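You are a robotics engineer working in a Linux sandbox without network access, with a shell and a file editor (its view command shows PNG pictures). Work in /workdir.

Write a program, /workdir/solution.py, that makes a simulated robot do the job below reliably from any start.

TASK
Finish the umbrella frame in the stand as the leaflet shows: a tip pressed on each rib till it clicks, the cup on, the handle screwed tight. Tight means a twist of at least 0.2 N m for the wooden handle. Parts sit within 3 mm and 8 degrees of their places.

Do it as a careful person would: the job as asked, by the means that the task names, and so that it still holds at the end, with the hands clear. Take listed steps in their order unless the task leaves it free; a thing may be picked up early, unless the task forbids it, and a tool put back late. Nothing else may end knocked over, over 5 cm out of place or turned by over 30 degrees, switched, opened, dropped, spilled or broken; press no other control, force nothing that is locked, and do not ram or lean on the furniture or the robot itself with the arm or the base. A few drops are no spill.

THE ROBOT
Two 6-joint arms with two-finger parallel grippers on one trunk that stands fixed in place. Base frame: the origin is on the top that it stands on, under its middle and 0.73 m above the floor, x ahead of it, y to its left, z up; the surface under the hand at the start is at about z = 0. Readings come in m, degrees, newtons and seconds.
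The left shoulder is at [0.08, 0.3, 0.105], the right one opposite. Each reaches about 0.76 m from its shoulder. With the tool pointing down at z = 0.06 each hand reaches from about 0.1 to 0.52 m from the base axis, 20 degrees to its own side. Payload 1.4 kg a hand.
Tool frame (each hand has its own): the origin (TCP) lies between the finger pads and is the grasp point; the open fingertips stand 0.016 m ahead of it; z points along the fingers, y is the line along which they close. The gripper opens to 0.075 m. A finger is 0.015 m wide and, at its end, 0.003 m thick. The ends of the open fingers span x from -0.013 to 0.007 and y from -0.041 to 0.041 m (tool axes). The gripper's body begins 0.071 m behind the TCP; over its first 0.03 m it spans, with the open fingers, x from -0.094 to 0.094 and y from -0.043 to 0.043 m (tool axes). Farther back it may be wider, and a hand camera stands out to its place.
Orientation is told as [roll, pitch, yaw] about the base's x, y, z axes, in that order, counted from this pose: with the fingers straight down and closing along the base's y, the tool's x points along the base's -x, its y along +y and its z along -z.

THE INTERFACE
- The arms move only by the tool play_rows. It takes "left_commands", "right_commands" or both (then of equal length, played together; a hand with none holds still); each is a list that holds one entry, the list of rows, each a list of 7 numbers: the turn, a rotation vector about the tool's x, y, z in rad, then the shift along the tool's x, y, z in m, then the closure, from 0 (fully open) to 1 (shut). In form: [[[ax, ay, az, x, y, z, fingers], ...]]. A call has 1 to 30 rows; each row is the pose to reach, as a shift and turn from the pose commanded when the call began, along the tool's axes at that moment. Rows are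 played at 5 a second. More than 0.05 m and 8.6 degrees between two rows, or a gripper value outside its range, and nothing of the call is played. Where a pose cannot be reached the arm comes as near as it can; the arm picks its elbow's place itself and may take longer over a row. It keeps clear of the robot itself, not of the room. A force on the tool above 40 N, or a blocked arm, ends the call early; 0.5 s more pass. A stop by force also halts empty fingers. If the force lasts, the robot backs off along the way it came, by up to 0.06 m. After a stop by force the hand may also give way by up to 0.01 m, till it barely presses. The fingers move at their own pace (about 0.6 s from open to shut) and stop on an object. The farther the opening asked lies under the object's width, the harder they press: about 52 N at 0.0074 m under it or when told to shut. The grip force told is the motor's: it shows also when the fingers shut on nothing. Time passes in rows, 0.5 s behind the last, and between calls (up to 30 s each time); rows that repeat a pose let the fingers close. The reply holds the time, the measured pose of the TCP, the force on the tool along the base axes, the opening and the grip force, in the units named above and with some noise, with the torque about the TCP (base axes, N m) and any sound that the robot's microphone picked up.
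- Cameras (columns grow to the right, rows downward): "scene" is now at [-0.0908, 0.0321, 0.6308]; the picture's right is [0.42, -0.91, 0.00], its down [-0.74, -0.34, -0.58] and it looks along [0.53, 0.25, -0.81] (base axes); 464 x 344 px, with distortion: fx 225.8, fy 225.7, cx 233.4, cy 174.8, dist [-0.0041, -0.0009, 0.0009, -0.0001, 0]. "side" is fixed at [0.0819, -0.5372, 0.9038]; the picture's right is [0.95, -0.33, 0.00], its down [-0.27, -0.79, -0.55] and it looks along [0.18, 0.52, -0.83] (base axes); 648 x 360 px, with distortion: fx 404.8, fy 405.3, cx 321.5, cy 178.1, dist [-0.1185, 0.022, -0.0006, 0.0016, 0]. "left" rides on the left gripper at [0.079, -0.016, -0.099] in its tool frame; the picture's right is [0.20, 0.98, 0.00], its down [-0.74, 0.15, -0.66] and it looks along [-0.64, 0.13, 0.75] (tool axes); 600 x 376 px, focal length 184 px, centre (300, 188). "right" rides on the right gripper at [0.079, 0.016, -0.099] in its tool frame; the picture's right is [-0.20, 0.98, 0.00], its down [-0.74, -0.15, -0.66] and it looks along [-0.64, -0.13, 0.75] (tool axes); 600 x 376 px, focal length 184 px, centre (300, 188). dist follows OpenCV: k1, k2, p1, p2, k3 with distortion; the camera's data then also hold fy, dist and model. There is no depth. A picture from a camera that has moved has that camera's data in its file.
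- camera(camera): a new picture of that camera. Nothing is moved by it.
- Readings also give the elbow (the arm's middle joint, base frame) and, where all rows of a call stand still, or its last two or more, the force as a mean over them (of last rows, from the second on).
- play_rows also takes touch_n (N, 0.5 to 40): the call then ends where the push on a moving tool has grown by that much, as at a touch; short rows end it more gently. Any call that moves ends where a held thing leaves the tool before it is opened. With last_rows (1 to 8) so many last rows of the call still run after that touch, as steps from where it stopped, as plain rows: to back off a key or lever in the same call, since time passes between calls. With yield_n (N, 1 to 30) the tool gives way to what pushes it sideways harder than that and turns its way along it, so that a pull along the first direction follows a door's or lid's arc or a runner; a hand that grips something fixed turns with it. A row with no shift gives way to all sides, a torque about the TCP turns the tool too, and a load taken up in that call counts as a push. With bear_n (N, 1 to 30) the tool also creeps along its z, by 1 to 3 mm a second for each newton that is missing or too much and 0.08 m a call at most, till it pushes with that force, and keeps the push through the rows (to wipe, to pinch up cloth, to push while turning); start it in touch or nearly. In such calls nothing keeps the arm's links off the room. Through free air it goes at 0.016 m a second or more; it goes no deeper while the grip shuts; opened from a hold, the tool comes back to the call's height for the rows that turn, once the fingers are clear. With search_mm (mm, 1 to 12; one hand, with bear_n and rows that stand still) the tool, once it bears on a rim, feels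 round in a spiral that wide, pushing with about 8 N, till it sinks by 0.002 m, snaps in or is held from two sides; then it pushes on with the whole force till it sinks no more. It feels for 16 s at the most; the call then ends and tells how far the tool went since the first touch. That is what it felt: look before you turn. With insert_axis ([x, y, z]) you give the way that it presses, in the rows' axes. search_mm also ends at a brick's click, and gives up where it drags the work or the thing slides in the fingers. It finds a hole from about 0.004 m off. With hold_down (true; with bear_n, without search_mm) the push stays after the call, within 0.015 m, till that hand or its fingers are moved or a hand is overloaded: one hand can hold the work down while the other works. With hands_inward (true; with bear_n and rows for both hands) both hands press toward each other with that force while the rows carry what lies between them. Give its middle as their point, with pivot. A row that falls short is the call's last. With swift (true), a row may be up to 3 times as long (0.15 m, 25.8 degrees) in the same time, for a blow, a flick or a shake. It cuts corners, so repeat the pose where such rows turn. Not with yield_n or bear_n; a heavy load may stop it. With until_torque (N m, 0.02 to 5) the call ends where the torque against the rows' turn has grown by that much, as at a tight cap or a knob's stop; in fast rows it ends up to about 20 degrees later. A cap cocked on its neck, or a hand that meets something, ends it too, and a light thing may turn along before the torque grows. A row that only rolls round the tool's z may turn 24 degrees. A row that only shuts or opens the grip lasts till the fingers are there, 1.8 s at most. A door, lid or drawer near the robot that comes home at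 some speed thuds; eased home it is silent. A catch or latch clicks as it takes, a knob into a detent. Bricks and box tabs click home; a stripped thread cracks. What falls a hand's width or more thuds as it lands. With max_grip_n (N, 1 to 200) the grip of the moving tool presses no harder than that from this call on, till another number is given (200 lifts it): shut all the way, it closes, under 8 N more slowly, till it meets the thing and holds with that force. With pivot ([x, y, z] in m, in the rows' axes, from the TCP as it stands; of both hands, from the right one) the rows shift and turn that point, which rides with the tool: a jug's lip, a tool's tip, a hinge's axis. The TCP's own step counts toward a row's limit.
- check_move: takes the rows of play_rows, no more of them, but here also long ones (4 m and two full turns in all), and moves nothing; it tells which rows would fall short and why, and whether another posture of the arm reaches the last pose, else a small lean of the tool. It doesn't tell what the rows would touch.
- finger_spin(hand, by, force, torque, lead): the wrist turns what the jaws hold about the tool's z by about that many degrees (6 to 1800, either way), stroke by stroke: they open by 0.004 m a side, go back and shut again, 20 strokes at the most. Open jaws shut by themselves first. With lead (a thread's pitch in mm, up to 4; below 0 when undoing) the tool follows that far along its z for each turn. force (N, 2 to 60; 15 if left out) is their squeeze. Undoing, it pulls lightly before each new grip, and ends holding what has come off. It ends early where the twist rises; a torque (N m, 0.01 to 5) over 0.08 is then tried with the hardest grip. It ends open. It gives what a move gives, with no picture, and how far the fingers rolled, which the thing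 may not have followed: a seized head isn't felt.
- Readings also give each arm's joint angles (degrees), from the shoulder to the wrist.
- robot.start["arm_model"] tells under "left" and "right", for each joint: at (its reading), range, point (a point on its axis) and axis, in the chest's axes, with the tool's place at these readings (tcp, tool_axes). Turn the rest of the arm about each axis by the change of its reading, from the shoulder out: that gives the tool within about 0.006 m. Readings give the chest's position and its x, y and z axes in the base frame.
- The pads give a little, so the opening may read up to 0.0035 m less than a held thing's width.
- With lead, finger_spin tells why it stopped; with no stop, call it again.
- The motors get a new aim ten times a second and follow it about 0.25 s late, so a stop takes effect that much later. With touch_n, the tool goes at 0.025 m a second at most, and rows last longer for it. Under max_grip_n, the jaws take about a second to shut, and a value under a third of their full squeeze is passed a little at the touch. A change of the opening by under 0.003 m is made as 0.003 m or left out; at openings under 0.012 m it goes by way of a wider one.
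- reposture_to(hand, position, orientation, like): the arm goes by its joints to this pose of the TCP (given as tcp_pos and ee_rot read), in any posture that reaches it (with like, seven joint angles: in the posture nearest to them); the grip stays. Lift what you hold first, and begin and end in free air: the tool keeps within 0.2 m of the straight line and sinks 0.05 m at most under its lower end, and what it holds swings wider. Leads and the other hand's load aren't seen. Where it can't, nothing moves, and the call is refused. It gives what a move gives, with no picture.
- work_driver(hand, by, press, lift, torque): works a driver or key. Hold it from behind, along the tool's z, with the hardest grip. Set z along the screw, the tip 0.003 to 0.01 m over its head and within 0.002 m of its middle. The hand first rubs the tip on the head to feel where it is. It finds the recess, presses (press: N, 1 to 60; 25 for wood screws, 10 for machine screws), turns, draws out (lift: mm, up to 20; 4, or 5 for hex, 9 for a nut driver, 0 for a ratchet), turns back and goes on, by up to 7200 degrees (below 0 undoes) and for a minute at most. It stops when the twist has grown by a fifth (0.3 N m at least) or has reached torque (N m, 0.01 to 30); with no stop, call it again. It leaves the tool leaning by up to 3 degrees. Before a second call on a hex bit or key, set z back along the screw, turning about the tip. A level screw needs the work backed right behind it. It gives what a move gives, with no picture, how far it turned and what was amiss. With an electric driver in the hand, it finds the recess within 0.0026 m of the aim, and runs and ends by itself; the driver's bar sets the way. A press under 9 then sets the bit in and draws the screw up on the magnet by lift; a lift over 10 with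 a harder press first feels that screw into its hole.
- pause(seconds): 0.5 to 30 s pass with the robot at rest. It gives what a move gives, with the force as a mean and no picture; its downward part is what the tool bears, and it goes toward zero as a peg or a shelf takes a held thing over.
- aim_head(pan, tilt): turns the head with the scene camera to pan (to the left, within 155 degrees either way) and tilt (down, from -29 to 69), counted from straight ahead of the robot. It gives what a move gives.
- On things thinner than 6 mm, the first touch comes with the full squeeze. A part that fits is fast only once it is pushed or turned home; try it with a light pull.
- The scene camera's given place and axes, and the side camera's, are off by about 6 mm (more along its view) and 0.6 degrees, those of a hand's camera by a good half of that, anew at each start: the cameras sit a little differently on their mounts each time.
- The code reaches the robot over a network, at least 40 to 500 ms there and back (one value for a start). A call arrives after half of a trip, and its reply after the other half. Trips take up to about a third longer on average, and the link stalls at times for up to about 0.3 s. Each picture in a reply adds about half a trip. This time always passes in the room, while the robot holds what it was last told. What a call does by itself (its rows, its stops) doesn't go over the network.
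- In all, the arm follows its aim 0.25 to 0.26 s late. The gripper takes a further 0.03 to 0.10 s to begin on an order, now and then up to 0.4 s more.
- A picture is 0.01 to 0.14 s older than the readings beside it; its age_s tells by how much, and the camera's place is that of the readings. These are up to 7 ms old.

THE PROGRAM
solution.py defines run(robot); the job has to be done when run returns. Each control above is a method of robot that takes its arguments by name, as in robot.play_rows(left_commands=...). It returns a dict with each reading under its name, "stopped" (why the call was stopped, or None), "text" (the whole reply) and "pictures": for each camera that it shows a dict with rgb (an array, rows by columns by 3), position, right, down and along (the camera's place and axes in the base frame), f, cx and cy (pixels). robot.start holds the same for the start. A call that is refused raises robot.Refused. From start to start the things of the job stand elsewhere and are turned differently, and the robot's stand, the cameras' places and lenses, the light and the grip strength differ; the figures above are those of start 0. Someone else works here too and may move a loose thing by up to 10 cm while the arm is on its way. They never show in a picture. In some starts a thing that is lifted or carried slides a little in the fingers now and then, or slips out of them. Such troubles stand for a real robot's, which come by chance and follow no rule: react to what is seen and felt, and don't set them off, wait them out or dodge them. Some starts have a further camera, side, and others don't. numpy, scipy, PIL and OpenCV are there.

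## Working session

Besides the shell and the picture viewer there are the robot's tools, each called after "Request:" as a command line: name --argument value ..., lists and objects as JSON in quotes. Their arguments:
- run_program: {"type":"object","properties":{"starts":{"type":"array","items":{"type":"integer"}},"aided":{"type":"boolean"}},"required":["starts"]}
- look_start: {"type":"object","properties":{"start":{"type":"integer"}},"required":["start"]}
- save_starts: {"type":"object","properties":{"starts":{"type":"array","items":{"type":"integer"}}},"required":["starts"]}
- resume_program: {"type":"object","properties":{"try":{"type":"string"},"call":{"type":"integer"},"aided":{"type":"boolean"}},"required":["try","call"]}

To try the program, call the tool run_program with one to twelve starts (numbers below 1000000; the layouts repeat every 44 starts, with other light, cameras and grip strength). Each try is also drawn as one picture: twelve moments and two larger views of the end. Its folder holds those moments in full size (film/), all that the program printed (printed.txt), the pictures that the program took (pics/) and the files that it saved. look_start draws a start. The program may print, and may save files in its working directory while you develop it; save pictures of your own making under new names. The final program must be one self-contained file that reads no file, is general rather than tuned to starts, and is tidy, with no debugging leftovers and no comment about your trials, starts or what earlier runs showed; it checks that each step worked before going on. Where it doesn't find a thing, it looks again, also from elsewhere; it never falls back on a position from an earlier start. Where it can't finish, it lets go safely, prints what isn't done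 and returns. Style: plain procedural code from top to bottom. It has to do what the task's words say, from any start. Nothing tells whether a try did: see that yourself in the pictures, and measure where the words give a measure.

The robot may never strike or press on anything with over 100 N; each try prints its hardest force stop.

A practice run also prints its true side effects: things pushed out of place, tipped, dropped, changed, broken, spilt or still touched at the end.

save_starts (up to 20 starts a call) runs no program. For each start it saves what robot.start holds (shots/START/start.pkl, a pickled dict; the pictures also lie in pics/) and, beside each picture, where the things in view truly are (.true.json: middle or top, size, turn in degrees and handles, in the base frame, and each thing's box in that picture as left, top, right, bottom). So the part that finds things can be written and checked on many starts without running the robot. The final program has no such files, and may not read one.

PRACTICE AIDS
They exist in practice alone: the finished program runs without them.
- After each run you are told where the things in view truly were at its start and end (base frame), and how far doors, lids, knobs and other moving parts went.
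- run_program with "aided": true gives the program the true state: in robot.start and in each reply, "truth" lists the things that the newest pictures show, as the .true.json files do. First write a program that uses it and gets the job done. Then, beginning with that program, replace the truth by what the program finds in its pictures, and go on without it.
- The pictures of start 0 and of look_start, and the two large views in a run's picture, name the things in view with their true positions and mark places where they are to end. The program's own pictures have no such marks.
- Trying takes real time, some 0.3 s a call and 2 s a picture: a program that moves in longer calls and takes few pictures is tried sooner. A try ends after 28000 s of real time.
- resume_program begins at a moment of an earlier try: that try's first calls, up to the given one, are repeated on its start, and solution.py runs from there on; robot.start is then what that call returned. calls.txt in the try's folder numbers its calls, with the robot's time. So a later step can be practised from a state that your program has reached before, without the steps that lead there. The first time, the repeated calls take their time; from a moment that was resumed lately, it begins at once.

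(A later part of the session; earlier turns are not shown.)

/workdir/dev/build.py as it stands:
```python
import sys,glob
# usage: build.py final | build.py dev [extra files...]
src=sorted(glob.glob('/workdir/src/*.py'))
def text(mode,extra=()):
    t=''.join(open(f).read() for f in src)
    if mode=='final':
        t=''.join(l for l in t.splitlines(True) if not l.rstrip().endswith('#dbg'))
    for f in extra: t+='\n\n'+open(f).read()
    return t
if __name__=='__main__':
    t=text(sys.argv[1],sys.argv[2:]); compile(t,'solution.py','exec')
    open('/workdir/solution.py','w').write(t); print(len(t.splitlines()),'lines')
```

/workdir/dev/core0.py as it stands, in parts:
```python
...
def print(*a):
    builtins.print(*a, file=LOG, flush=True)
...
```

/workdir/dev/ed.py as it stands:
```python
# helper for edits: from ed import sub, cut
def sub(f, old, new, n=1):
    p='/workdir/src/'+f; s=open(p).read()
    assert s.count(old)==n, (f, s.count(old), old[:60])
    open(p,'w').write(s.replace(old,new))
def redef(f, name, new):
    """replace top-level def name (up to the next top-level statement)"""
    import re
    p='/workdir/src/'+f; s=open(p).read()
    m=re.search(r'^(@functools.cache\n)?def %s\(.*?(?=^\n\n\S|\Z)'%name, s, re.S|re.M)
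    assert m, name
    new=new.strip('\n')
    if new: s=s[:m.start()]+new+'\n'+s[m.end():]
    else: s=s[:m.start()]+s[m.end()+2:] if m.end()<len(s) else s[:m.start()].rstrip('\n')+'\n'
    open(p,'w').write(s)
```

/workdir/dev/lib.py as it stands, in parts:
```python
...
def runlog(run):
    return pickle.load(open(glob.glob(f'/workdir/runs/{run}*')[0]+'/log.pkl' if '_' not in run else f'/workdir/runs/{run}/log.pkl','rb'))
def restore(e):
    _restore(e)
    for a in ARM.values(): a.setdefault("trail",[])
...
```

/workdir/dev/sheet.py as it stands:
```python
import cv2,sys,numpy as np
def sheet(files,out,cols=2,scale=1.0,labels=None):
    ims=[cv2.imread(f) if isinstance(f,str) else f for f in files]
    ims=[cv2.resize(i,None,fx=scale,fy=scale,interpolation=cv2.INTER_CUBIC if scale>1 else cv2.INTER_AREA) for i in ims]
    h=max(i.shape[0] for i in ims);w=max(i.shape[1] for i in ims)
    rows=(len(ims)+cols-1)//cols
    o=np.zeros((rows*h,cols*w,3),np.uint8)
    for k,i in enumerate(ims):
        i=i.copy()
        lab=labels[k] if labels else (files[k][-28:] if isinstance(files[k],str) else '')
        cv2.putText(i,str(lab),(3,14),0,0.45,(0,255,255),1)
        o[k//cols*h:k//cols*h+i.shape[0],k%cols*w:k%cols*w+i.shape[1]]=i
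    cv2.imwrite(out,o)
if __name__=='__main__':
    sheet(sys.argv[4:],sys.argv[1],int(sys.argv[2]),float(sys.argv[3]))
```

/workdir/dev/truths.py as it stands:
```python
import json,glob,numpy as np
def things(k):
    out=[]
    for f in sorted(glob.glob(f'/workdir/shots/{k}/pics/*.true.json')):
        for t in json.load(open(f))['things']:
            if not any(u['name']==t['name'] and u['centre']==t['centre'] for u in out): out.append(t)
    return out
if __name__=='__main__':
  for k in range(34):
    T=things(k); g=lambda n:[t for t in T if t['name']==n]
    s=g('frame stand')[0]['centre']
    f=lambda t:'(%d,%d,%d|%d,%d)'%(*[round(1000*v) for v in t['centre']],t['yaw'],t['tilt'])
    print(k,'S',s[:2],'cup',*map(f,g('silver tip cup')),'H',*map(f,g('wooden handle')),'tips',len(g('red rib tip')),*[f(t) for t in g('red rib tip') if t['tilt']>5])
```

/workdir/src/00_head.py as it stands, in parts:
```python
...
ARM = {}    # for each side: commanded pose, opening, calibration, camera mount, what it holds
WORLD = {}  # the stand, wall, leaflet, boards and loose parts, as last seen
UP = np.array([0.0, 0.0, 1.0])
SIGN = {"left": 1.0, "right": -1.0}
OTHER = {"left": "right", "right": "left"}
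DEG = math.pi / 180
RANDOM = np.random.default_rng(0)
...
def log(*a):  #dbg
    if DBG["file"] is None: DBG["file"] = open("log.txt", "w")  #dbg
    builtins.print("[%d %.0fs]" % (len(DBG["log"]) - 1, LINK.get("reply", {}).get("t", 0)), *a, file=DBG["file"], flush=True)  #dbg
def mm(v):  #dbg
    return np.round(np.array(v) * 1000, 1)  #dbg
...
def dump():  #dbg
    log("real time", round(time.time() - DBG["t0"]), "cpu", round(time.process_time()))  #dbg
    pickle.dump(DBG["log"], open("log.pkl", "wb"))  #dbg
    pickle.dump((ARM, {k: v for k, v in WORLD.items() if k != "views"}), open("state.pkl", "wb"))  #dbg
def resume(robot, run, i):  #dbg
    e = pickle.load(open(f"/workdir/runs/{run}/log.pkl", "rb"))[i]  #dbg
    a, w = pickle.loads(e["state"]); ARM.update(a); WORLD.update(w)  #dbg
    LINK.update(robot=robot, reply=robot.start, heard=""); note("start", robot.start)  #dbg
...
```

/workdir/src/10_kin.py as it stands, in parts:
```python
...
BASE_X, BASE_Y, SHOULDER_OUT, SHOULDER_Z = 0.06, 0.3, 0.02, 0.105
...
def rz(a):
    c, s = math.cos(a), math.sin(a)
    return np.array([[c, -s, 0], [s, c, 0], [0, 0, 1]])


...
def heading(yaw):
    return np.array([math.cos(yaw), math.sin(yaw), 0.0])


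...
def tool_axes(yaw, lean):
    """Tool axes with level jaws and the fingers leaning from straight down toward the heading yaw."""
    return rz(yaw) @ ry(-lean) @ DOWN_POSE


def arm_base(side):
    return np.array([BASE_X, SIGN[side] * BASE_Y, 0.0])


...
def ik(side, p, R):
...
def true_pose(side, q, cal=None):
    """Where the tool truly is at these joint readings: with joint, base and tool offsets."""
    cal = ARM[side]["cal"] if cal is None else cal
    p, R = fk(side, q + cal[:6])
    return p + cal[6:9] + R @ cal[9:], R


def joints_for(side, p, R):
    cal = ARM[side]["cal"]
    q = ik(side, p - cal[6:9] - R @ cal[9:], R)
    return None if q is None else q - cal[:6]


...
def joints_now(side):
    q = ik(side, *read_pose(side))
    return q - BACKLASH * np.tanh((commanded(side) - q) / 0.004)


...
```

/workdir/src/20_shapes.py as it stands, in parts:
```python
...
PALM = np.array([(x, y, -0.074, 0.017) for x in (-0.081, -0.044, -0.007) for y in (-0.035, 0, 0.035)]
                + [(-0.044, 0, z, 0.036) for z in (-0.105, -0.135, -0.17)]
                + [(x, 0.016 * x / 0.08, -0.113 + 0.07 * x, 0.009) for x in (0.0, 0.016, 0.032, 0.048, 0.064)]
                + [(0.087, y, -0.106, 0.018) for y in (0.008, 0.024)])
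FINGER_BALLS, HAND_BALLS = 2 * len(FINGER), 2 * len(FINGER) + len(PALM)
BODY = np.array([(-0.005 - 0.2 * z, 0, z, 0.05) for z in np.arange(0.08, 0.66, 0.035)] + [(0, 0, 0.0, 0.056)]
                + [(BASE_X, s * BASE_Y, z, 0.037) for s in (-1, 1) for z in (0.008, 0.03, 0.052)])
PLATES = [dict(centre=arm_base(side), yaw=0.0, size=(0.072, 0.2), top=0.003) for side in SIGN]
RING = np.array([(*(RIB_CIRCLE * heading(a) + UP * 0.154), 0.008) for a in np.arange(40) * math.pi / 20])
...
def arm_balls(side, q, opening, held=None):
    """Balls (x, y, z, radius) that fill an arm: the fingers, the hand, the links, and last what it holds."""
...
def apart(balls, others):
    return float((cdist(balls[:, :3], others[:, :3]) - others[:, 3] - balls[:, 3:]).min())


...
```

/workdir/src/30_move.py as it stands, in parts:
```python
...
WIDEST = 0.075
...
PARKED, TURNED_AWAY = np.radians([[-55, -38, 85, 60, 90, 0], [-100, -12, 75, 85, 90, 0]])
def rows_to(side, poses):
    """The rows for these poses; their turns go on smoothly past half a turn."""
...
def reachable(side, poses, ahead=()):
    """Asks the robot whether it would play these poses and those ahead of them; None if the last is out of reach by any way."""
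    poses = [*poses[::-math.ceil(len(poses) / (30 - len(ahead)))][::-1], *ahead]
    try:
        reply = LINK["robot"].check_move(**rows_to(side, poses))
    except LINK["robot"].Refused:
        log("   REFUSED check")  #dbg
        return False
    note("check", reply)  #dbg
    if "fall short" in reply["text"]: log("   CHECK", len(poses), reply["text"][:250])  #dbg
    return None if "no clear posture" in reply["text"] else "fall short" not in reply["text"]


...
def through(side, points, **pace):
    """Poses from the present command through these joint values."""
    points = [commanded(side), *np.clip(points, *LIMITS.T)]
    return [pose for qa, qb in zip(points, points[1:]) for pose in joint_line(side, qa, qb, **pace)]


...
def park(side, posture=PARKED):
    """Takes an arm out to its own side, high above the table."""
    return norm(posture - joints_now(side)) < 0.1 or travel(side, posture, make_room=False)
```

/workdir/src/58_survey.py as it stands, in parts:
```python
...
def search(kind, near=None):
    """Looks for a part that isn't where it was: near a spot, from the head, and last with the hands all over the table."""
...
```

```bash
cd /workdir; cat runs/042_start1/log.txt | head -20; cd dev; cat > o1.py <<'EOF'
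from lib import *
L = runlog(sys.argv[1]); restore(L[-1])
out = pickle.load(open(f'../runs/{sys.argv[1]}/oracle.pkl', 'rb'))
for kind, s, q, opening, merit, extra, n, text, oq in out:
    b = arm_balls(s, q, opening)
    m = re.search(r'\(row (\d+): the arm would meet (.*?); short by (\S+) m', text.replace('\n', ' '))
    print(kind, s[0], np.degrees(q).round().astype(int), round(merit, 2), round(extra, 1), mm([apart(b[:FINGER_BALLS], BODY), apart(b[FINGER_BALLS:HAND_BALLS], BODY), apart(b[HAND_BALLS:HAND_BALLS + 8], BODY)]).round().astype(int), (int(m[1]) - n, m[2][4:11], m[3]) if m else 'OK' if 'short' not in text else text[:60], 'NONE' * ('no clear' in text))
EOF
python3 o1.py 042_start1 | tr -s ' '
```

```text
[6 871s] 26 48 9 22
[12 899s] real time 74 cpu 3
pick l [ 52 2 144 68 84 -40] 0.17 0 [ 10 44 146] (-2, "robot's", '0.011') NONE
pick l [ 45 -6 146 68 81 -46] 0.08 0 [ 10 38 145] (-2, "robot's", '0.008') NONE
pick l [ 61 1 145 68 86 -43] 0.06 -13 [ 9 38 112] (-3, "robot's", '0.003') NONE
pick l [ 43 3 143 68 82 -37] 0.1 13 [ 10 49 155] (-2, "robot's", '0.003') NONE
pick l [ 36 -6 145 68 79 -42] 0.07 13 [ 11 42 147] (-1, "robot's", '0.02') NONE
pick l [-32 0 149 64 76 19] 0.09 -40 [ 2 13 120] (-2, "robot's", '0.008') NONE
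pick l [-19 -10 150 64 79 19] 0.04 -54 [ 1 18 122] (-2, "robot's", '0.004') NONE
pick l [ 49 0 146 68 86 -42] 0.04 90 [ 3 33 141] (-2, "robot's", '0.018') NONE
pick l [-44 1 150 63 75 20] 0.14 90 [ 2 9 116] (-2, "robot's", '0.006') NONE
push l [ 11 5 142 72 105 72] -0.23 -1.6 [ 12 42 150] (-1, "robot's", '0.02') 
push l [ 27 8 139 73 68 -66] -0.88 1.6 [ 31 58 166] (-1, "robot's", '0.012') NONE
push l [ 40 -1 147 69 112 62] -0.21 -1.6 [ 13 32 134] (-2, "robot's", '0.007') NONE
push l [ 13 6 141 71 64 -61] -0.83 1.6 [ 31 54 158] (0, "robot's", '0.041') 
push l [-17 6 141 73 70 -68] -0.31 -1.6 [ 12 42 149] (-1, "robot's", '0.017') 
push l [ -3 6 141 73 102 76] -0.26 -1.6 [ 11 43 150] (-1, "robot's", '0.015') 
push l [-20 16 143 70 53 -61] -1.06 1.6 [ 35 20 133] (-2, "robot's", '0.024') NONE
push l [-50 19 140 74 61 -69] -0.35 -1.6 [ 13 38 138] OK 
push l [ 40 9 138 74 72 -71] -0.92 1.6 [ 30 60 169] (-2, "robot's", '0.004') NONE
push l [ 27 6 141 72 68 -65] -0.43 1.0 [ 22 49 157] (-1, "robot's", '0.022') NONE
push l [ 39 10 137 74 100 78] -0.98 1.6 [ 34 64 172] (-1, "robot's", '0.005') 
push l [ 0 3 144 69 60 -54] -0.8 1.6 [ 34 36 145] (-2, "robot's", '0.008') NONE
push l [ 68 5 142 71 107 69] -0.44 1.0 [23 50 87] (-2, "robot's", '0.008') NONE
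push l [ 25 3 144 70 109 67] -0.22 -1.6 [ 12 39 145] (-1, "robot's", '0.023') NONE
push l [ 15 4 143 70 63 -59] -0.44 1.0 [ 25 45 147] (0, "robot's", '0.041') NONE
push l [ 42 7 140 73 71 -70] -0.47 1.0 [ 22 52 160] (-2, "robot's", '0.013') NONE
push l [-53 18 142 74 63 -71] -0.56 -1.0 [ 1 27 128] (-1, "robot's", '0.022') 
push l [ 51 8 138 73 105 72] -0.91 1.6 [ 33 61 150] (-1, "robot's", '0.004') NONE
push l [ 87 19 139 74 113 75] -0.56 1.0 [23 46 4] (-3, "robot's", '0.011') NONE
push l [ 0 0 146 68 60 -55] -0.4 1.0 [ 25 30 134] (-3, "robot's", '0.004') NONE
push l [ -2 7 141 74 74 -73] -0.33 -1.6 [ 11 43 150] (-1, "robot's", '0.017') 
push l [ 54 7 140 73 103 75] -0.52 1.0 [ 24 54 136] (-1, "robot's", '0.022') NONE
pick r [ 83 50 62 36 87 -12] 0.16 0 [ 1 16 51] (-1, 'other a', '0.039') NONE
pick r [79 52 59 39 75 -8] 0.42 0 [ 8 29 70] (-1, "robot's", '0.017') NONE
pick r [75 55 55 41 63 -5] 0.15 0 [11 41 86] (-1, "robot's", '0.014') NONE
pick r [ 82 42 82 15 86 -12] 0.4 0 [ 6 26 52] (-1, "robot's", '0.028') NONE
pick r [78 43 79 17 75 -6] 0.09 0 [12 36 72] (-1, "robot's", '0.017') NONE
pick r [80 64 33 60 82 2] 0.04 -13 [ 7 20 59] (-1, "robot's", '0.028') NONE
pick r [80 49 65 34 83 4] 0.27 -13 [ 7 25 62] (-1, "robot's", '0.014') NONE
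pick r [77 49 68 30 71 8] 0.11 -13 [ 9 39 81] (-1, "robot's", '0.009') NONE
pick r [85 42 82 15 97 0] 0.11 -13 [ 3 18 39] (-1, 'other a', '0.033') NONE
pick r [81 41 84 13 86 5] 0.07 -13 [10 30 58] (-1, "robot's", '0.016') NONE
pick r [ 81 52 59 40 79 -24] 0.12 13 [ 2 23 59] (-1, 'other a', '0.032') NONE
pick r [ 77 58 47 50 67 -21] 0.09 13 [ 8 32 74] (-1, "robot's", '0.015') NONE
pick r [ 80 44 78 19 75 -23] 0.29 13 [ 8 33 66] (-1, "robot's", '0.015') NONE
pick r [ 83 41 84 12 85 -28] 0.07 13 [ 4 28 47] (-1, "robot's", '0.02') NONE
pick r [ 79 56 50 48 71 -38] 0.17 27 [ 3 26 66] (-1, "robot's", '0.015') NONE
pick r [79 57 50 43 75 -8] 0.24 90 [ 4 21 66] (-1, "robot's", '0.02') NONE
pick r [76 60 45 45 63 -4] 0.04 90 [ 5 34 81] (-1, "robot's", '0.014') NONE
push r [75 52 70 22 74 65] -0.07 -1.6 [13 32 88] OK 
push r [73 41 90 13 73 64] -0.71 1.6 [33 61 97] OK 
push r [ 78 60 45 43 64 -39] -0.29 -1.6 [ 3 19 70] (-1, 'other a', '0.033') NONE
push r [85 39 85 16 95 -2] -0.18 1.0 [15 31 37] (-1, "robot's", '0.033') NONE
push r [ 86 44 96 -11 113 99] -0.53 -1.6 [ 1 7 25] (-2, 'other a', '0.011') NONE
push r [ 77 45 73 31 63 -40] -0.88 1.6 [28 50 81] (-1, "robot's", '0.014') NONE
push r [ 79 35 100 5 91 84] -0.12 1.0 [23 50 62] OK 
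push r [ 84 34 102 7 107 102] -0.62 1.6 [34 46 38] OK 
push r [ 87 34 114 -20 113 99] -0.56 1.0 [23 46 8] (0, "robot's", '0.033') NONE
push r [ 81 53 61 29 78 -20] -0.16 -1.6 [ 3 10 58] (-1, 'other a', '0.042') NONE
push r [ 81 45 72 45 99 104] -0.52 1.6 [34 30 61] (-1, 'other a', '0.007') 
push r [ 85 34 116 -21 112 98] -1.03 1.6 [34 50 13] OK 
push r [ 85 35 100 8 108 103] -0.09 1.0 [23 43 32] (0, "robot's", '0.02') NONE
push r [ 80 40 83 19 78 -21] -0.82 1.6 [27 42 65] (-1, "robot's", '0.015') NONE
push r [79 45 82 13 90 83] 0.16 -1.6 [12 25 67] OK 
push r [ 81 41 82 19 79 -20] -0.05 1.0 [15 37 57] (-1, "robot's", '0.027') NONE
push r [84 39 86 16 94 -3] -0.99 1.6 [26 35 46] (-1, "robot's", '0.021') NONE
push r [ 82 45 71 46 100 105] -0.08 1.0 [24 33 54] OK 
push r [ 78 46 72 31 64 -39] -0.41 1.0 [16 42 73] (-1, "robot's", '0.027') NONE
push r [79 48 67 46 91 83] -0.39 1.0 [23 33 68] OK 
push r [ 82 58 47 57 99 104] -0.11 -1.6 [10 15 51] (-2, 'other a', '0.01') NONE
push r [73 63 48 40 61 46] -0.48 -1.0 [-1 29 91] (-1, 'other a', '0.025') NONE
push r [75 40 91 12 74 65] -0.32 1.0 [24 54 88] OK 
push r [ 78 35 100 5 90 82] -0.46 1.6 [33 58 70] OK 
push r [ 84 45 83 16 107 102] -0.15 -1.6 [ 4 11 38] (-2, 'other a', '0.006') NONE
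push r [70 50 71 31 60 43] -0.66 1.6 [ 34 64 111] OK 
```

```bash
cd /workdir/dev; cat > o2.py <<'EOF'
from lib import *
L = runlog('042_start1'); restore(L[-1])
out = pickle.load(open('../runs/042_start1/oracle.pkl', 'rb'))
rows = []
for kind, s, q, opening, merit, extra, n, text, oq in out:
    ARM[s]['cal'] = ARM[s]['cal'] * 1
    cal = ARM[s]['cal']; p, R = true_pose(s, q); hi = joints_for(s, p + UP * 0.04, R); hi = q if hi is None else hi
    ARM[s]['cal'] = cal * 0
    bs = [arm_balls(s, x, opening) for x in (q, hi)]; ARM[s]['cal'] = cal
    ok = 'short' not in text
    d = lambda sl, c: min(apart(b[sl], np.array([[BASE_X, BASE_Y, *c]])) for b in bs)
    rows.append((s[0], ok, mm([d(slice(0, FINGER_BALLS), (0.03, 0.037)), d(slice(0, FINGER_BALLS), (0.1, 0.04)), d(slice(FINGER_BALLS, HAND_BALLS), (0.03, 0.037)), d(slice(FINGER_BALLS, HAND_BALLS), (0.1, 0.04)),
        min(apart(b[:HAND_BALLS], b[HAND_BALLS + 8:HAND_BALLS + 14]) for b in bs)]).round().astype(int).tolist()))
for r in sorted(rows, key=lambda r: (r[0], r[1], r[2][3])): print(r[0], int(r[1]), *r[2], end=' | ')
EOF
python3 o2.py
```

```text
l 0 28 28 43 1 -15 | l 0 39 38 30 3 -15 | l 0 38 39 48 8 -11 | l 0 9 7 23 9 -19 | l 0 8 5 26 11 -18 | l 0 6 14 37 12 -14 | l 0 7 7 30 13 -19 | l 0 -5 5 40 14 -20 | l 0 4 13 47 18 -13 | l 0 -1 10 44 19 -15 | l 0 9 17 51 19 -8 | l 0 28 32 56 20 1 | l 0 8 23 45 21 -5 | l 0 5 17 56 25 -11 | l 0 2 14 50 27 -10 | l 0 12 29 50 28 1 | l 0 12 20 45 28 -2 | l 0 12 27 53 29 2 | l 0 15 31 52 30 3 | l 0 34 41 64 31 11 | l 0 16 29 55 31 4 | l 0 15 32 53 31 4 | l 0 22 33 58 34 7 | l 0 18 32 57 34 7 | l 0 19 37 57 36 9 | l 0 10 29 50 37 6 | l 0 26 39 65 43 16 | l 0 30 41 65 44 16 | l 0 27 44 64 44 16 | l 0 32 48 68 49 21 | l 1 25 32 55 35 9 | r 0 26 20 24 -32 188 | r 0 23 1 26 -22 218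 | r 0 20 -5 32 -21 211 | r 0 20 -7 37 -17 208 | r 0 21 -2 29 -16 228 | r 0 22 -1 37 -15 203 | r 0 19 16 16 -12 228 | r 0 51 48 36 -11 203 | r 0 22 0 38 -10 228 | r 0 20 -7 41 -10 197 | r 0 31 7 41 -9 227 | r 0 19 -5 35 -7 229 | r 0 24 2 45 -2 225 | r 0 23 10 39 -2 186 | r 0 14 14 12 -1 238 | r 0 26 6 50 0 172 | r 0 30 6 47 0 225 | r 0 42 19 46 0 227 | r 0 26 9 46 1 201 | r 0 26 14 39 2 165 | r 0 26 12 42 3 214 | r 0 31 17 43 6 229 | r 0 32 18 49 9 227 | r 0 42 18 53 10 225 | r 0 30 8 56 13 216 | r 0 25 26 51 20 172 | r 0 30 29 58 23 189 | r 0 42 20 62 23 216 | r 0 29 30 54 25 217 | r 0 40 45 45 26 231 | r 0 16 33 46 29 200 | r 0 38 52 53 44 234 | r 1 41 38 39 -7 202 | r 1 29 29 30 3 229 | r 1 41 41 48 18 202 | r 1 29 38 47 24 224 | r 1 50 55 45 25 232 | r 1 49 61 52 43 233 | r 1 39 53 59 47 232 | r 1 39 57 65 52 229 | r 1 50 62 68 52 232 | r 1 48 66 73 61 229 | r 1 50 69 78 65 214 | 
```

```bash
cd /workdir; cat > /tmp/e.py <<'EOF'
import sys; sys.path.insert(0,'/workdir/dev')
from ed import sub, redef
sub('20_shapes.py', '''BODY = np.array([(-0.005 - 0.2 * z, 0, z, 0.05) for z in np.arange(0.08, 0.66, 0.035)] + [(0, 0, 0.0, 0.056)]
''', '''BODY = np.array([(-0.005 - 0.2 * z, 0, z, 0.05) for z in np.arange(0.08, 0.66, 0.035)] + [(0, 0, 0.0, 0.056)]
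                + [(BASE_X, s * BASE_Y, SHOULDER_Z, 0.035) for s in (-1, 1)]
''')
EOF
python3 /tmp/e.py; python3 dev/build.py dev
```

```text
2271 lines
```

Request:
run_program --starts '[1,26,31,45,70,75]' --aided true

```text
start 1: the program ran to its end; ended at 1471 s after 839 calls; force stops 0; side effects: none; picture: runs/043_start1/film.png
truly, at the start (base frame, m): silver tip cup middle [0.114, -0.053, 0.008], turned 147.0 degrees; red rib tip middle [0.343, 0.183, 0.017], turned -106.0 degrees; red rib tip middle [0.111, 0.075, 0.005], turned 59.0 degrees; red rib tip middle [0.262, 0.2, 0.026], turned -90.0 degrees; red rib tip middle [0.262, 0.14, 0.026], turned -90.0 degrees; red rib tip middle [0.312, 0.2, 0.026], turned -90.0 degrees; red rib tip middle [0.312, 0.14, 0.026], turned -90.0 degrees; red rib tip middle [0.108, 0.273, 0.005], turned 89.0 degrees; red rib tip middle [0.177, 0.148, 0.005], turned -20.0 degrees; wooden handle middle [0.18, -0.128, 0.015], turned 14.0 degrees; tipping leaflet middle [0.503, -0.289, 0.133], turned -92.0 degrees; handle board middle [0.297, -0.234, 0.012], turned -90.0 degrees; tip board middle [0.287, 0.17, 0.01], turned -90.0 degrees; frame stand middle [0.287, -0.03, 0.105], turned -90.0 degrees
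truly, at the end (base frame, m): silver tip cup middle [0.114, -0.053, 0.008], turned 147.0 degrees; red rib tip middle [0.226, -0.03, 0.186], turned 136.0 degrees; red rib tip middle [0.287, 0.03, 0.186], turned 71.0 degrees; red rib tip middle [0.328, -0.074, 0.186], turned -100.0 degrees; red rib tip middle [0.346, -0.031, 0.186], turned -72.0 degrees; red rib tip middle [0.285, -0.09, 0.186], turned -139.0 degrees; red rib tip middle [0.243, -0.072, 0.186], turned -150.0 degrees; red rib tip middle [0.102, 0.29, 0.005], turned 85.0 degrees; red rib tip middle [0.329, 0.011, 0.186], turned 28.0 degrees; wooden handle middle [0.18, -0.128, 0.015], turned 14.0 degrees
Not done: 1 of the tips, the cup and the handle.

start 26: the program ran to its end; ended at 1560 s after 893 calls; force stops 0; side effects: none; picture: runs/043_start26/film.png
truly, at the start (base frame, m): silver tip cup middle [0.356, -0.239, 0.008], turned 60.0 degrees; red rib tip middle [0.58, 0.144, 0.005], turned -40.0 degrees; red rib tip middle [0.362, 0.25, 0.026], turned -90.0 degrees; red rib tip middle [0.362, 0.19, 0.026], turned -90.0 degrees; red rib tip middle [0.412, 0.25, 0.026], turned -90.0 degrees; red rib tip middle [0.412, 0.19, 0.026], turned -90.0 degrees; red rib tip middle [0.249, 0.036, 0.005], turned -178.0 degrees; wooden handle middle [0.508, -0.004, 0.015], turned -99.0 degrees; tip board middle [0.387, 0.22, 0.01], turned -90.0 degrees; handle board middle [0.373, -0.157, 0.012], turned -98.0 degrees; tipping leaflet middle [0.624, -0.249, 0.133], turned -92.0 degrees; frame stand middle [0.387, 0.02, 0.105], turned -90.0 degrees
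truly, at the end (base frame, m): silver tip cup middle [0.385, 0.022, 0.186], turned 64.0 degrees; red rib tip middle [0.325, 0.018, 0.186], turned -94.0 degrees; red rib tip middle [0.346, -0.023, 0.186], turned -116.0 degrees; red rib tip middle [0.389, -0.037, 0.186], turned -74.0 degrees; red rib tip middle [0.445, 0.027, 0.186], turned -47.0 degrees; red rib tip middle [0.424, 0.068, 0.186], turned -122.0 degrees; red rib tip middle [0.339, 0.062, 0.186], turned -2.0 degrees; red rib tip middle [0.38, 0.083, 0.186], turned 93.0 degrees; wooden handle middle [0.385, 0.023, 0.225], turned 122.0 degrees
Handle tightened; the twist read 0.47 N m.
The frame is finished.

start 31: the program ran to its end; ended at 1145 s after 653 calls; force stops 0; side effects: none; picture: runs/043_start31/film.png
truly, at the start (base frame, m): silver tip cup middle [0.171, 0.028, 0.008], turned 37.0 degrees; red rib tip middle [0.393, 0.183, 0.017], turned 36.0 degrees; red rib tip middle [0.364, 0.099, 0.005], turned -64.0 degrees; red rib tip middle [0.312, 0.25, 0.026], turned -90.0 degrees; red rib tip middle [0.362, 0.25, 0.026], turned -90.0 degrees; red rib tip middle [0.362, 0.19, 0.026], turned -90.0 degrees; wooden handle middle [0.417, -0.162, 0.015], turned -41.0 degrees; tip board middle [0.337, 0.22, 0.01], turned -90.0 degrees; tipping leaflet middle [0.569, -0.229, 0.133], turned -89.0 degrees; handle board middle [0.309, -0.174, 0.012], turned -118.0 degrees; frame stand middle [0.337, 0.02, 0.105], turned -90.0 degrees
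truly, at the end (base frame, m): silver tip cup middle [0.337, 0.02, 0.186], turned 25.0 degrees; red rib tip middle [0.295, -0.022, 0.186], turned 143.0 degrees; red rib tip middle [0.397, 0.02, 0.186], turned 113.0 degrees; red rib tip middle [0.337, 0.08, 0.186], turned -126.0 degrees; red rib tip middle [0.295, 0.063, 0.186], turned -168.0 degrees; red rib tip middle [0.277, 0.02, 0.186], turned -78.0 degrees; red rib tip middle [0.38, 0.063, 0.186], turned -126.0 degrees; red rib tip middle [0.379, -0.022, 0.186], turned 58.0 degrees; red rib tip middle [0.337, -0.04, 0.186], turned 121.0 degrees; wooden handle middle [0.337, 0.02, 0.225], turned -143.0 degrees
Handle tightened; the twist read 0.48 N m.
The frame is finished.

start 45: the program ran to its end; ended at 1197 s after 740 calls; force stops 0; side effects: none; picture: runs/043_start45/film.png
truly, at the start (base frame, m): silver tip cup middle [0.114, -0.053, 0.008], turned 147.0 degrees; red rib tip middle [0.343, 0.183, 0.017], turned -106.0 degrees; red rib tip middle [0.111, 0.075, 0.005], turned 59.0 degrees; red rib tip middle [0.312, 0.2, 0.026], turned -90.0 degrees; red rib tip middle [0.108, 0.273, 0.005], turned 89.0 degrees; red rib tip middle [0.177, 0.148, 0.005], turned -20.0 degrees; wooden handle middle [0.18, -0.128, 0.015], turned 14.0 degrees; tipping leaflet middle [0.503, -0.289, 0.133], turned -92.0 degrees; handle board middle [0.297, -0.234, 0.012], turned -90.0 degrees; tip board middle [0.287, 0.17, 0.01], turned -90.0 degrees; frame stand middle [0.287, -0.03, 0.105], turned -90.0 degrees
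truly, at the end (base frame, m): silver tip cup middle [0.114, -0.053, 0.008], turned 147.0 degrees; red rib tip middle [0.227, -0.03, 0.186], turned 169.0 degrees; red rib tip middle [0.287, 0.03, 0.186], turned 97.0 degrees; red rib tip middle [0.33, -0.072, 0.186], turned -129.0 degrees; red rib tip middle [0.347, -0.03, 0.186], turned -87.0 degrees; red rib tip middle [0.287, -0.09, 0.186], turned -137.0 degrees; red rib tip middle [0.245, -0.072, 0.186], turned -149.0 degrees; red rib tip middle [0.329, 0.013, 0.186], turned 89.0 degrees; wooden handle middle [0.18, -0.128, 0.015], turned 14.0 degrees
Not done: 1 of the tips, the cup and the handle.

start 70: the program ran to its end; ended at 1211 s after 727 calls; force stops 0; side effects: none; picture: runs/043_start70/film.png
truly, at the start (base frame, m): silver tip cup middle [0.356, -0.239, 0.008], turned 60.0 degrees; red rib tip middle [0.232, 0.118, 0.005], turned -134.0 degrees; red rib tip middle [0.58, 0.144, 0.005], turned -40.0 degrees; red rib tip middle [0.362, 0.25, 0.026], turned -90.0 degrees; red rib tip middle [0.362, 0.19, 0.026], turned -90.0 degrees; red rib tip middle [0.412, 0.25, 0.026], turned -90.0 degrees; red rib tip middle [0.412, 0.19, 0.026], turned -90.0 degrees; red rib tip middle [0.249, 0.036, 0.005], turned -178.0 degrees; red rib tip middle [0.207, 0.124, 0.005], turned 71.0 degrees; wooden handle middle [0.508, -0.004, 0.015], turned -99.0 degrees; tip board middle [0.387, 0.22, 0.01], turned -90.0 degrees; handle board middle [0.373, -0.157, 0.012], turned -98.0 degrees; tipping leaflet middle [0.624, -0.249, 0.133], turned -92.0 degrees; frame stand middle [0.387, 0.02, 0.105], turned -90.0 degrees
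truly, at the end (base frame, m): silver tip cup middle [0.387, 0.021, 0.186], turned 107.0 degrees; red rib tip middle [0.327, 0.02, 0.186], turned 119.0 degrees; red rib tip middle [0.344, 0.063, 0.186], turned 65.0 degrees; red rib tip middle [0.387, -0.04, 0.186], turned -138.0 degrees; red rib tip middle [0.429, 0.063, 0.186], turned -125.0 degrees; red rib tip middle [0.447, 0.02, 0.186], turned -171.0 degrees; red rib tip middle [0.43, -0.022, 0.186], turned -126.0 degrees; red rib tip middle [0.387, 0.08, 0.186], turned -67.0 degrees; red rib tip middle [0.345, -0.022, 0.186], turned 155.0 degrees; wooden handle middle [0.387, 0.02, 0.225], turned 130.0 degrees
Handle tightened; the twist read 0.49 N m.
The frame is finished.

start 75: the program ran to its end; ended at 1501 s after 747 calls; force stops 0; side effects: none; picture: runs/043_start75/film.png
truly, at the start (base frame, m): silver tip cup middle [0.171, 0.028, 0.008], turned 37.0 degrees; red rib tip middle [0.393, 0.183, 0.017], turned 36.0 degrees; red rib tip middle [0.364, 0.099, 0.005], turned -64.0 degrees; red rib tip middle [0.312, 0.25, 0.026], turned -90.0 degrees; red rib tip middle [0.312, 0.19, 0.026], turned -90.0 degrees; red rib tip middle [0.362, 0.25, 0.026], turned -90.0 degrees; red rib tip middle [0.362, 0.19, 0.026], turned -90.0 degrees; red rib tip middle [0.243, 0.048, 0.005], turned 81.0 degrees; red rib tip middle [0.285, 0.304, 0.005], turned -51.0 degrees; wooden handle middle [0.417, -0.162, 0.015], turned -41.0 degrees; tip board middle [0.337, 0.22, 0.01], turned -90.0 degrees; tipping leaflet middle [0.569, -0.229, 0.133], turned -89.0 degrees; handle board middle [0.309, -0.174, 0.012], turned -118.0 degrees; frame stand middle [0.337, 0.02, 0.105], turned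 -90.0 degrees
truly, at the end (base frame, m): silver tip cup middle [0.338, 0.02, 0.186], turned 24.0 degrees; red rib tip middle [0.277, 0.021, 0.186], turned 177.0 degrees; red rib tip middle [0.337, -0.04, 0.186], turned -144.0 degrees; red rib tip middle [0.338, 0.08, 0.186], turned -127.0 degrees; red rib tip middle [0.295, 0.063, 0.186], turned -138.0 degrees; red rib tip middle [0.38, 0.062, 0.186], turned -126.0 degrees; red rib tip middle [0.397, 0.019, 0.186], turned -126.0 degrees; red rib tip middle [0.294, -0.022, 0.186], turned 109.0 degrees; red rib tip middle [0.379, -0.023, 0.186], turned -169.0 degrees; wooden handle middle [0.337, 0.02, 0.225], turned -141.0 degrees
Handle tightened; the twist read 0.46 N m.
The frame is finished.
```

```bash
cd /workdir/dev; P="PLAN|PICK|LOST|SEARCH|NO WAY|REFUSED|CHECK|NUDGE|touch|come down|STOP|again|between" W=175 ./sm 043 1 455 640 | cut -c1-175 | sed 's/the arm would meet//; s/no clear posture.*/NONE/' | head -90
```

```text
[457 916s] CHECK 18 left hand row 15, 16, 17, 18 (row 15:  the robot's body; short by 0.026 m and 7.0 degrees; another posture of the arm reaches the last po
[458 916s] CHECK 18 left hand row 15, 16, 17, 18 (row 15:  the robot's body; short by 0.026 m and 7.0 degrees; another posture of the arm reaches the last po
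[459 916s] CHECK 21 left hand row 17, 18, 19, 20, 21 (row 17:  the robot's body; short by 0.011 m and 3.0 degrees; another posture of the arm reaches the las
[460 916s] CHECK 19 left hand row 15, 16, 17, 18, 19 (row 15:  the robot's body; short by 0.005 m and 1.0 degrees; another posture of the arm reaches the las
[460 916s] NUDGE tip [103. 282. 5.] yaw -93 tilt 86 s0.59 f0.43 err [-8.6 11.3 0.4] 85 left -1.07 [ 0. 50. 0.]
[461 916s] CHECK 28 left hand row 25, 26, 27, 28 (row 25:  the robot's body; short by 0.013 m and 5.0 degrees; NONE
[461 916s] NUDGE tip [103. 282. 5.] yaw -93 tilt 86 s0.59 f0.43 err [-8.6 11.3 0.4] 85 left -1.24 [ 0. 50. 0.]
[462 916s] CHECK 27 left hand row 24, 25, 26 (row 24:  the robot's body; short by 0.029 m and 7.0 degrees; another posture of the arm reaches the last pose)
[463 916s] CHECK 28 left hand row 25, 26, 27 (row 25:  the robot's body; short by 0.021 m and 6.0 degrees; another posture of the arm reaches the last pose)
[464 916s] CHECK 27 left hand row 24, 25, 26 (row 24:  the robot's body; short by 0.026 m and 6.0 degrees; another posture of the arm reaches the last pose)
[465 916s] CHECK 26 left hand row 23, 24, 25 (row 23:  the robot's body; short by 0.023 m and 6.0 degrees; another posture of the arm reaches the last pose)
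[465 916s] PLAN tip [103. 282. 5.] yaw -93 tilt 86 s0.59 f0.43 err [-8.6 11.3 0.4] 85 None value 0.00
[472 935s] NUDGE tip [107. 282. 5.] yaw -91 tilt 86 s0.62 f0.40 err [-4.7 11.4 0.3] 85 right -0.28 [ -0. -50. 0.]
[473 935s] CHECK 23 right hand row 19, 20, 21, 22, 23 (row 19:  the other arm; short by 0.006 m and 2.0 degrees; another posture of the arm reaches the last 
[474 935s] CHECK 24 right hand row 21, 22, 23, 24 (row 21:  the other arm; short by 0.018 m and 5.0 degrees; another posture of the arm reaches the last pose
[475 935s] CHECK 23 right hand row 18, 19, 20, 21, 22, 23 (row 18:  the other arm; short by 0.007 m and 4.0 degrees; another posture of the arm reaches the l
[476 935s] CHECK 22 right hand row 19, 20, 21, 22 (row 19:  the other arm; short by 0.016 m and 2.0 degrees; another posture of the arm reaches the last pose
[476 935s] NUDGE tip [107. 282. 5.] yaw -91 tilt 86 s0.62 f0.40 err [-4.7 11.4 0.3] 85 left -0.33 [ -0. -50. 0.]
[480 951s] CHECK 18 left hand row 15, 16, 17, 18 (row 15:  the robot's body; short by 0.022 m and 6.0 degrees; another posture of the arm reaches the last po
[481 951s] CHECK 18 left hand row 15, 16, 17, 18 (row 15:  the robot's body; short by 0.022 m and 6.0 degrees; another posture of the arm reaches the last po
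[482 951s] CHECK 20 left hand row 17, 18, 19, 20 (row 17:  the robot's body; short by 0.024 m and 7.0 degrees; another posture of the arm reaches the last po
[483 951s] CHECK 20 left hand row 16, 17, 18, 19, 20 (row 16:  the robot's body; short by 0.008 m and 2.0 degrees; another posture of the arm reaches the las
[483 951s] NUDGE tip [107. 282. 5.] yaw -91 tilt 86 s0.62 f0.40 err [-4.7 11.4 0.3] 85 left -0.33 [ -0. -50. 0.]
[484 951s] CHECK 19 left hand row 16, 17, 18, 19 (row 16:  the robot's body; short by 0.024 m and 7.0 degrees; another posture of the arm reaches the last po
[485 951s] CHECK 19 left hand row 16, 17, 18, 19 (row 16:  the robot's body; short by 0.024 m and 7.0 degrees; another posture of the arm reaches the last po
[486 951s] CHECK 19 left hand row 16, 17, 18, 19 (row 16:  the robot's body; short by 0.026 m and 7.0 degrees; another posture of the arm reaches the last po
[487 951s] CHECK 18 left hand row 14, 15, 16, 17, 18 (row 14:  the robot's body; short by 0.004 m and 1.0 degrees; another posture of the arm reaches the las
[487 951s] NUDGE tip [107. 282. 5.] yaw -91 tilt 86 s0.62 f0.40 err [-4.7 11.4 0.3] 85 left -0.36 [ -0. -50. 0.]
[488 951s] CHECK 17 left hand row 14, 15, 16, 17 (row 14:  the robot's body; short by 0.018 m and 5.0 degrees; another posture of the arm reaches the last po
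[489 951s] CHECK 17 left hand row 14, 15, 16, 17 (row 14:  the robot's body; short by 0.018 m and 5.0 degrees; another posture of the arm reaches the last po
[490 951s] CHECK 18 left hand row 15, 16, 17, 18 (row 15:  the robot's body; short by 0.024 m and 6.0 degrees; another posture of the arm reaches the last po
[491 951s] CHECK 19 left hand row 16, 17, 18, 19 (row 16:  the robot's body; short by 0.03 m and 8.0 degrees; another posture of the arm reaches the last pos
[491 951s] NUDGE tip [107. 282. 5.] yaw -91 tilt 86 s0.62 f0.40 err [-4.7 11.4 0.3] 85 left -0.41 [ -0. -50. 0.]
[492 951s] CHECK 26 left hand row 22, 23, 24, 25, 26 (row 22:  the robot's body; short by 0.004 m and 2.0 degrees; NONE
[492 951s] NUDGE tip [107. 282. 5.] yaw -91 tilt 86 s0.62 f0.40 err [-4.7 11.4 0.3] 85 left -0.9 [ 0. 50. 0.]
[493 951s] CHECK 28 left hand row 25, 26, 27, 28 (row 25:  the robot's body; short by 0.01 m and 4.0 degrees; NONE
[493 951s] NUDGE tip [107. 282. 5.] yaw -91 tilt 86 s0.62 f0.40 err [-4.7 11.4 0.3] 85 left -0.93 [ 0. 50. 0.]
[494 951s] CHECK 30 left hand row 27, 28, 29, 30 (row 27:  the robot's body; short by 0.017 m and 7.0 degrees; NONE
[494 951s] NUDGE tip [107. 282. 5.] yaw -91 tilt 86 s0.62 f0.40 err [-4.7 11.4 0.3] 85 right -1.02 [ 0. 50. 0.]
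[495 951s] CHECK 22 right hand row 22 (row 22:  the other arm; short by 0.01 m and 0.0 degrees; NONE
[495 951s] NUDGE tip [107. 282. 5.] yaw -91 tilt 86 s0.62 f0.40 err [-4.7 11.4 0.3] 85 left -1.13 [ 0. 50. 0.]
[496 951s] CHECK 27 left hand row 24, 25, 26 (row 24:  the robot's body; short by 0.025 m and 6.0 degrees; another posture of the arm reaches the last pose)
[497 951s] CHECK 27 left hand row 24, 25, 26 (row 24:  the robot's body; short by 0.021 m and 5.0 degrees; another posture of the arm reaches the last pose)
[498 951s] CHECK 28 left hand row 24, 25, 26, 27 (row 24:  the robot's body; short by 0.012 m and 3.0 degrees; another posture of the arm reaches the last po
[499 951s] CHECK 30 left hand row 27, 28, 29 (row 27:  the robot's body; short by 0.025 m and 8.0 degrees; another posture of the arm reaches the last pose)
[499 951s] PLAN tip [107. 282. 5.] yaw -91 tilt 86 s0.62 f0.40 err [-4.7 11.4 0.3] 85 None value 0.00
[504 971s] CHECK 12 right hand row 11, 12 (row 11:  the robot's body; short by 0.006 m and 1.0 degrees; NONE
[507 975s] NUDGE tip [105. 279. 5.] yaw -92 tilt 86 s0.62 f0.42 err [-6.4 8.3 0.3] 85 right -0.39 [ -0. -50. 0.]
[508 975s] CHECK 21 right hand row 18, 19, 20, 21 (row 18:  the other arm; short by 0.028 m and 5.0 degrees; another posture of the arm reaches the last pose
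[509 975s] CHECK 23 right hand row 20, 21, 22, 23 (row 20:  the other arm; short by 0.018 m and 4.0 degrees; another posture of the arm reaches the last pose
[510 975s] CHECK 22 right hand row 18, 19, 20, 21 (row 18:  the other arm; short by 0.013 m and 8.0 degrees; another posture of the arm reaches the last pose
[511 975s] CHECK 21 right hand row 18, 19, 20, 21 (row 18:  the other arm; short by 0.021 m and 5.0 degrees; another posture of the arm reaches the last pose
[511 975s] NUDGE tip [105. 279. 5.] yaw -92 tilt 86 s0.62 f0.42 err [-6.4 8.3 0.3] 85 left -0.43 [ -0. -50. 0.]
[515 992s] CHECK 18 left hand row 15, 16, 17, 18 (row 15:  the robot's body; short by 0.024 m and 6.0 degrees; another posture of the arm reaches the last po
[516 992s] CHECK 18 left hand row 15, 16, 17, 18 (row 15:  the robot's body; short by 0.024 m and 6.0 degrees; another posture of the arm reaches the last po
[517 992s] CHECK 20 left hand row 16, 17, 18, 19, 20 (row 16:  the robot's body; short by 0.01 m and 2.0 degrees; another posture of the arm reaches the last
[518 992s] CHECK 20 left hand row 16, 17, 18, 19, 20 (row 16:  the robot's body; short by 0.007 m and 2.0 degrees; another posture of the arm reaches the las
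[518 992s] NUDGE tip [105. 279. 5.] yaw -92 tilt 86 s0.62 f0.42 err [-6.4 8.3 0.3] 85 left -0.46 [ -0. -50. 0.]
[519 992s] CHECK 19 left hand row 15, 16, 17, 18, 19 (row 15:  the robot's body; short by 0.005 m and 1.0 degrees; NONE
[519 992s] NUDGE tip [105. 279. 5.] yaw -92 tilt 86 s0.62 f0.42 err [-6.4 8.3 0.3] 85 left -0.46 [ -0. -50. 0.]
[520 992s] CHECK 17 left hand row 14, 15, 16, 17 (row 14:  the robot's body; short by 0.021 m and 6.0 degrees; NONE
[520 992s] NUDGE tip [105. 279. 5.] yaw -92 tilt 86 s0.62 f0.42 err [-6.4 8.3 0.3] 85 left -0.52 [ -0. -50. 0.]
[521 992s] CHECK 26 left hand row 22, 23, 24, 25, 26 (row 22:  the robot's body; short by 0.008 m and 3.0 degrees; NONE
[521 992s] NUDGE tip [105. 279. 5.] yaw -92 tilt 86 s0.62 f0.42 err [-6.4 8.3 0.3] 85 right -0.84 [ 0. 50. 0.]
[522 992s] CHECK 22 right hand row 22 (row 22:  the other arm; short by 0.01 m and 0.0 degrees; NONE
[522 992s] NUDGE tip [105. 279. 5.] yaw -92 tilt 86 s0.62 f0.42 err [-6.4 8.3 0.3] 85 left -0.86 [ 0. 50. 0.]
[523 992s] CHECK 28 left hand row 25, 26, 27, 28 (row 25:  the robot's body; short by 0.013 m and 5.0 degrees; NONE
[523 992s] NUDGE tip [105. 279. 5.] yaw -92 tilt 86 s0.62 f0.42 err [-6.4 8.3 0.3] 85 left -0.88 [ 0. 50. 0.]
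[524 992s] CHECK 30 left hand row 27, 28, 29, 30 (row 27:  the robot's body; short by 0.02 m and 8.0 degrees; NONE
[524 992s] NUDGE tip [105. 279. 5.] yaw -92 tilt 86 s0.62 f0.42 err [-6.4 8.3 0.3] 85 right -0.93 [ 0. 50. 0.]
[525 992s] CHECK 21 right hand row 21 (row 21:  the other arm; short by 0.011 m and 0.0 degrees; NONE
[525 992s] NUDGE tip [105. 279. 5.] yaw -92 tilt 86 s0.62 f0.42 err [-6.4 8.3 0.3] 85 left -1.07 [ 0. 50. 0.]
[526 992s] CHECK 28 left hand row 25, 26, 27 (row 25:  the robot's body; short by 0.029 m and 9.0 degrees; another posture of the arm reaches the last pose)
[527 992s] CHECK 28 left hand row 25, 26, 27 (row 25:  the robot's body; short by 0.015 m and 4.0 degrees; another posture of the arm reaches the last pose)
[528 992s] CHECK 27 left hand row 23, 24, 25, 26 (row 23:  the robot's body; short by 0.009 m and 2.0 degrees; another posture of the arm reaches the last po
[529 992s] CHECK 27 left hand row 23, 24, 25, 26 (row 23:  the robot's body; short by 0.005 m and 1.0 degrees; another posture of the arm reaches the last po
[529 992s] PLAN tip [105. 279. 5.] yaw -92 tilt 86 s0.62 f0.42 err [-6.4 8.3 0.3] 85 None value 0.00
[530 992s] CHECK 18 right hand row 17, 18 (row 17:  the other arm; short by 0.02 m and 2.0 degrees; NONE
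[537 1014s] NUDGE tip [107. 281. 5.] yaw -89 tilt 86 s0.62 f0.35 err [-5. 10. 0.2] 85 right -0.3 [ -0. -50. 0.]
[538 1014s] CHECK 21 right hand row 17, 18, 19, 20, 21 (row 17:  the other arm; short by 0.008 m and 3.0 degrees; another posture of the arm reaches the last
[539 1014s] CHECK 21 right hand row 17, 18, 19, 20 (row 17:  the other arm; short by 0.013 m and 4.0 degrees; another posture of the arm reaches the last pos
[540 1014s] CHECK 22 right hand row 19, 20, 21, 22 (row 19:  the other arm; short by 0.02 m and 5.0 degrees; another posture of the arm reaches the last pose
[541 1014s] CHECK 20 right hand row 17, 18, 19, 20 (row 17:  the other arm; short by 0.016 m and 4.0 degrees; another posture of the arm reaches the last pos
[541 1014s] NUDGE tip [107. 281. 5.] yaw -89 tilt 86 s0.62 f0.35 err [-5. 10. 0.2] 85 left -0.35 [ -0. -50. 0.]
[545 1031s] CHECK 18 left hand row 15, 16, 17, 18 (row 15:  the robot's body; short by 0.022 m and 6.0 degrees; another posture of the arm reaches the last p
[546 1031s] CHECK 18 left hand row 15, 16, 17, 18 (row 15:  the robot's body; short by 0.022 m and 6.0 degrees; another posture of the arm reaches the last p
[547 1031s] CHECK 22 left hand row 18, 19, 20, 21, 22 (row 18:  the robot's body; short by 0.008 m and 2.0 degrees; another posture of the arm reaches the la
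[548 1031s] CHECK 20 left hand row 16, 17, 18, 19, 20 (row 16:  the robot's body; short by 0.006 m and 1.0 degrees; another posture of the arm reaches the la
[548 1031s] NUDGE tip [107. 281. 5.] yaw -89 tilt 86 s0.62 f0.35 err [-5. 10. 0.2] 85 left -0.36 [ -0. -50. 0.]
[549 1031s] CHECK 19 left hand row 15, 16, 17, 18, 19 (row 15:  the robot's body; short by 0.003 m and 1.0 degrees; another posture of the arm reaches the la
```

```bash
cd /workdir/dev; cat > y5.py <<'EOF'
def run(robot):
  try:
    resume(robot, "037_start1", 434)
    WORLD.setdefault("turn", 0.0); WORLD.setdefault("undone", [])
    for s in SIGN: ARM[s].setdefault("trail", [])
    for s in SIGN: park(s)
    for s in SIGN: ARM[s]["cal"] = ARM[s]["cal"] * 1
    out = []
    for side in SIGN:
        park(side); park(OTHER[side], TURNED_AWAY)
        n = 0
        for _ in range(200000):
            az = RANDOM.uniform(-100, 30) * DEG
            R = tool_axes(RANDOM.uniform(0, 2 * math.pi), RANDOM.uniform(0, 1.0)) @ rz(RANDOM.uniform(0, 2 * math.pi))
            line = [(arm_base("left") + r * heading(az) + UP * 0.018, R) for r in np.arange(0.14, 0.051, -0.004)]
            qs = [ik(side, *pose) for pose in (line[0], line[11], line[17])]
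            if min(map(slack, qs)) < 2 * DEG: continue
            if (line[0][0] + PALM[:, :3] * [1, -SIGN[side], 1] @ R.T)[:, 2].min() < 0.018: continue
            poses = through(side, [qs[0]])
            poses = poses[::-math.ceil(len(poses) / 7)][::-1]
            for opening in (0.0, 0.075):
                ARM[side]["opening"] = opening
                try: text = robot.check_move(**rows_to(side, poses + line))["text"]
                except robot.Refused as e: text = "REFUSED " + str(e)
                out.append((side, line, len(poses), opening, text, joints_now(OTHER[side])))
            n += 1
            if n == 200: break
        ARM[side]["opening"] = WIDEST
    pickle.dump(out, open("oracle.pkl", "wb"))
  except Exception:
    import traceback; log(traceback.format_exc())
  finally:
    dump()
EOF
cd ..; python3 dev/build.py dev dev/y5.py
```

```text
2306 lines
```

Request:
resume_program --try "037_start1" --call 434 --aided true

```text
start 1: the program ran to its end; ended at 1255 s after 812 calls; force stops 0; side effects: none; picture: runs/044_start1/film.png
truly, at the start (base frame, m): silver tip cup middle [0.114, -0.053, 0.008], turned 147.0 degrees; red rib tip middle [0.343, 0.183, 0.017], turned -106.0 degrees; red rib tip middle [0.111, 0.075, 0.005], turned 59.0 degrees; red rib tip middle [0.262, 0.2, 0.026], turned -90.0 degrees; red rib tip middle [0.262, 0.14, 0.026], turned -90.0 degrees; red rib tip middle [0.312, 0.2, 0.026], turned -90.0 degrees; red rib tip middle [0.312, 0.14, 0.026], turned -90.0 degrees; red rib tip middle [0.108, 0.273, 0.005], turned 89.0 degrees; red rib tip middle [0.177, 0.148, 0.005], turned -20.0 degrees; wooden handle middle [0.18, -0.128, 0.015], turned 14.0 degrees; tipping leaflet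 middle [0.503, -0.289, 0.133], turned -92.0 degrees; handle board middle [0.297, -0.234, 0.012], turned -90.0 degrees; tip board middle [0.287, 0.17, 0.01], turned -90.0 degrees; frame stand middle [0.287, -0.03, 0.105], turned -90.0 degrees
truly, at the end (base frame, m): silver tip cup middle [0.114, -0.053, 0.008], turned 147.0 degrees; red rib tip middle [0.227, -0.03, 0.186], turned 135.0 degrees; red rib tip middle [0.287, 0.03, 0.186], turned 73.0 degrees; red rib tip middle [0.329, -0.072, 0.186], turned -114.0 degrees; red rib tip middle [0.287, -0.09, 0.186], turned -138.0 degrees; red rib tip middle [0.245, -0.072, 0.186], turned -149.0 degrees; red rib tip middle [0.347, -0.03, 0.186], turned -138.0 degrees; red rib tip middle [0.108, 0.273, 0.005], turned 89.0 degrees; red rib tip middle [0.245, 0.013, 0.186], turned 45.0 degrees; wooden handle middle [0.18, -0.128, 0.015], turned 14.0 degrees
```

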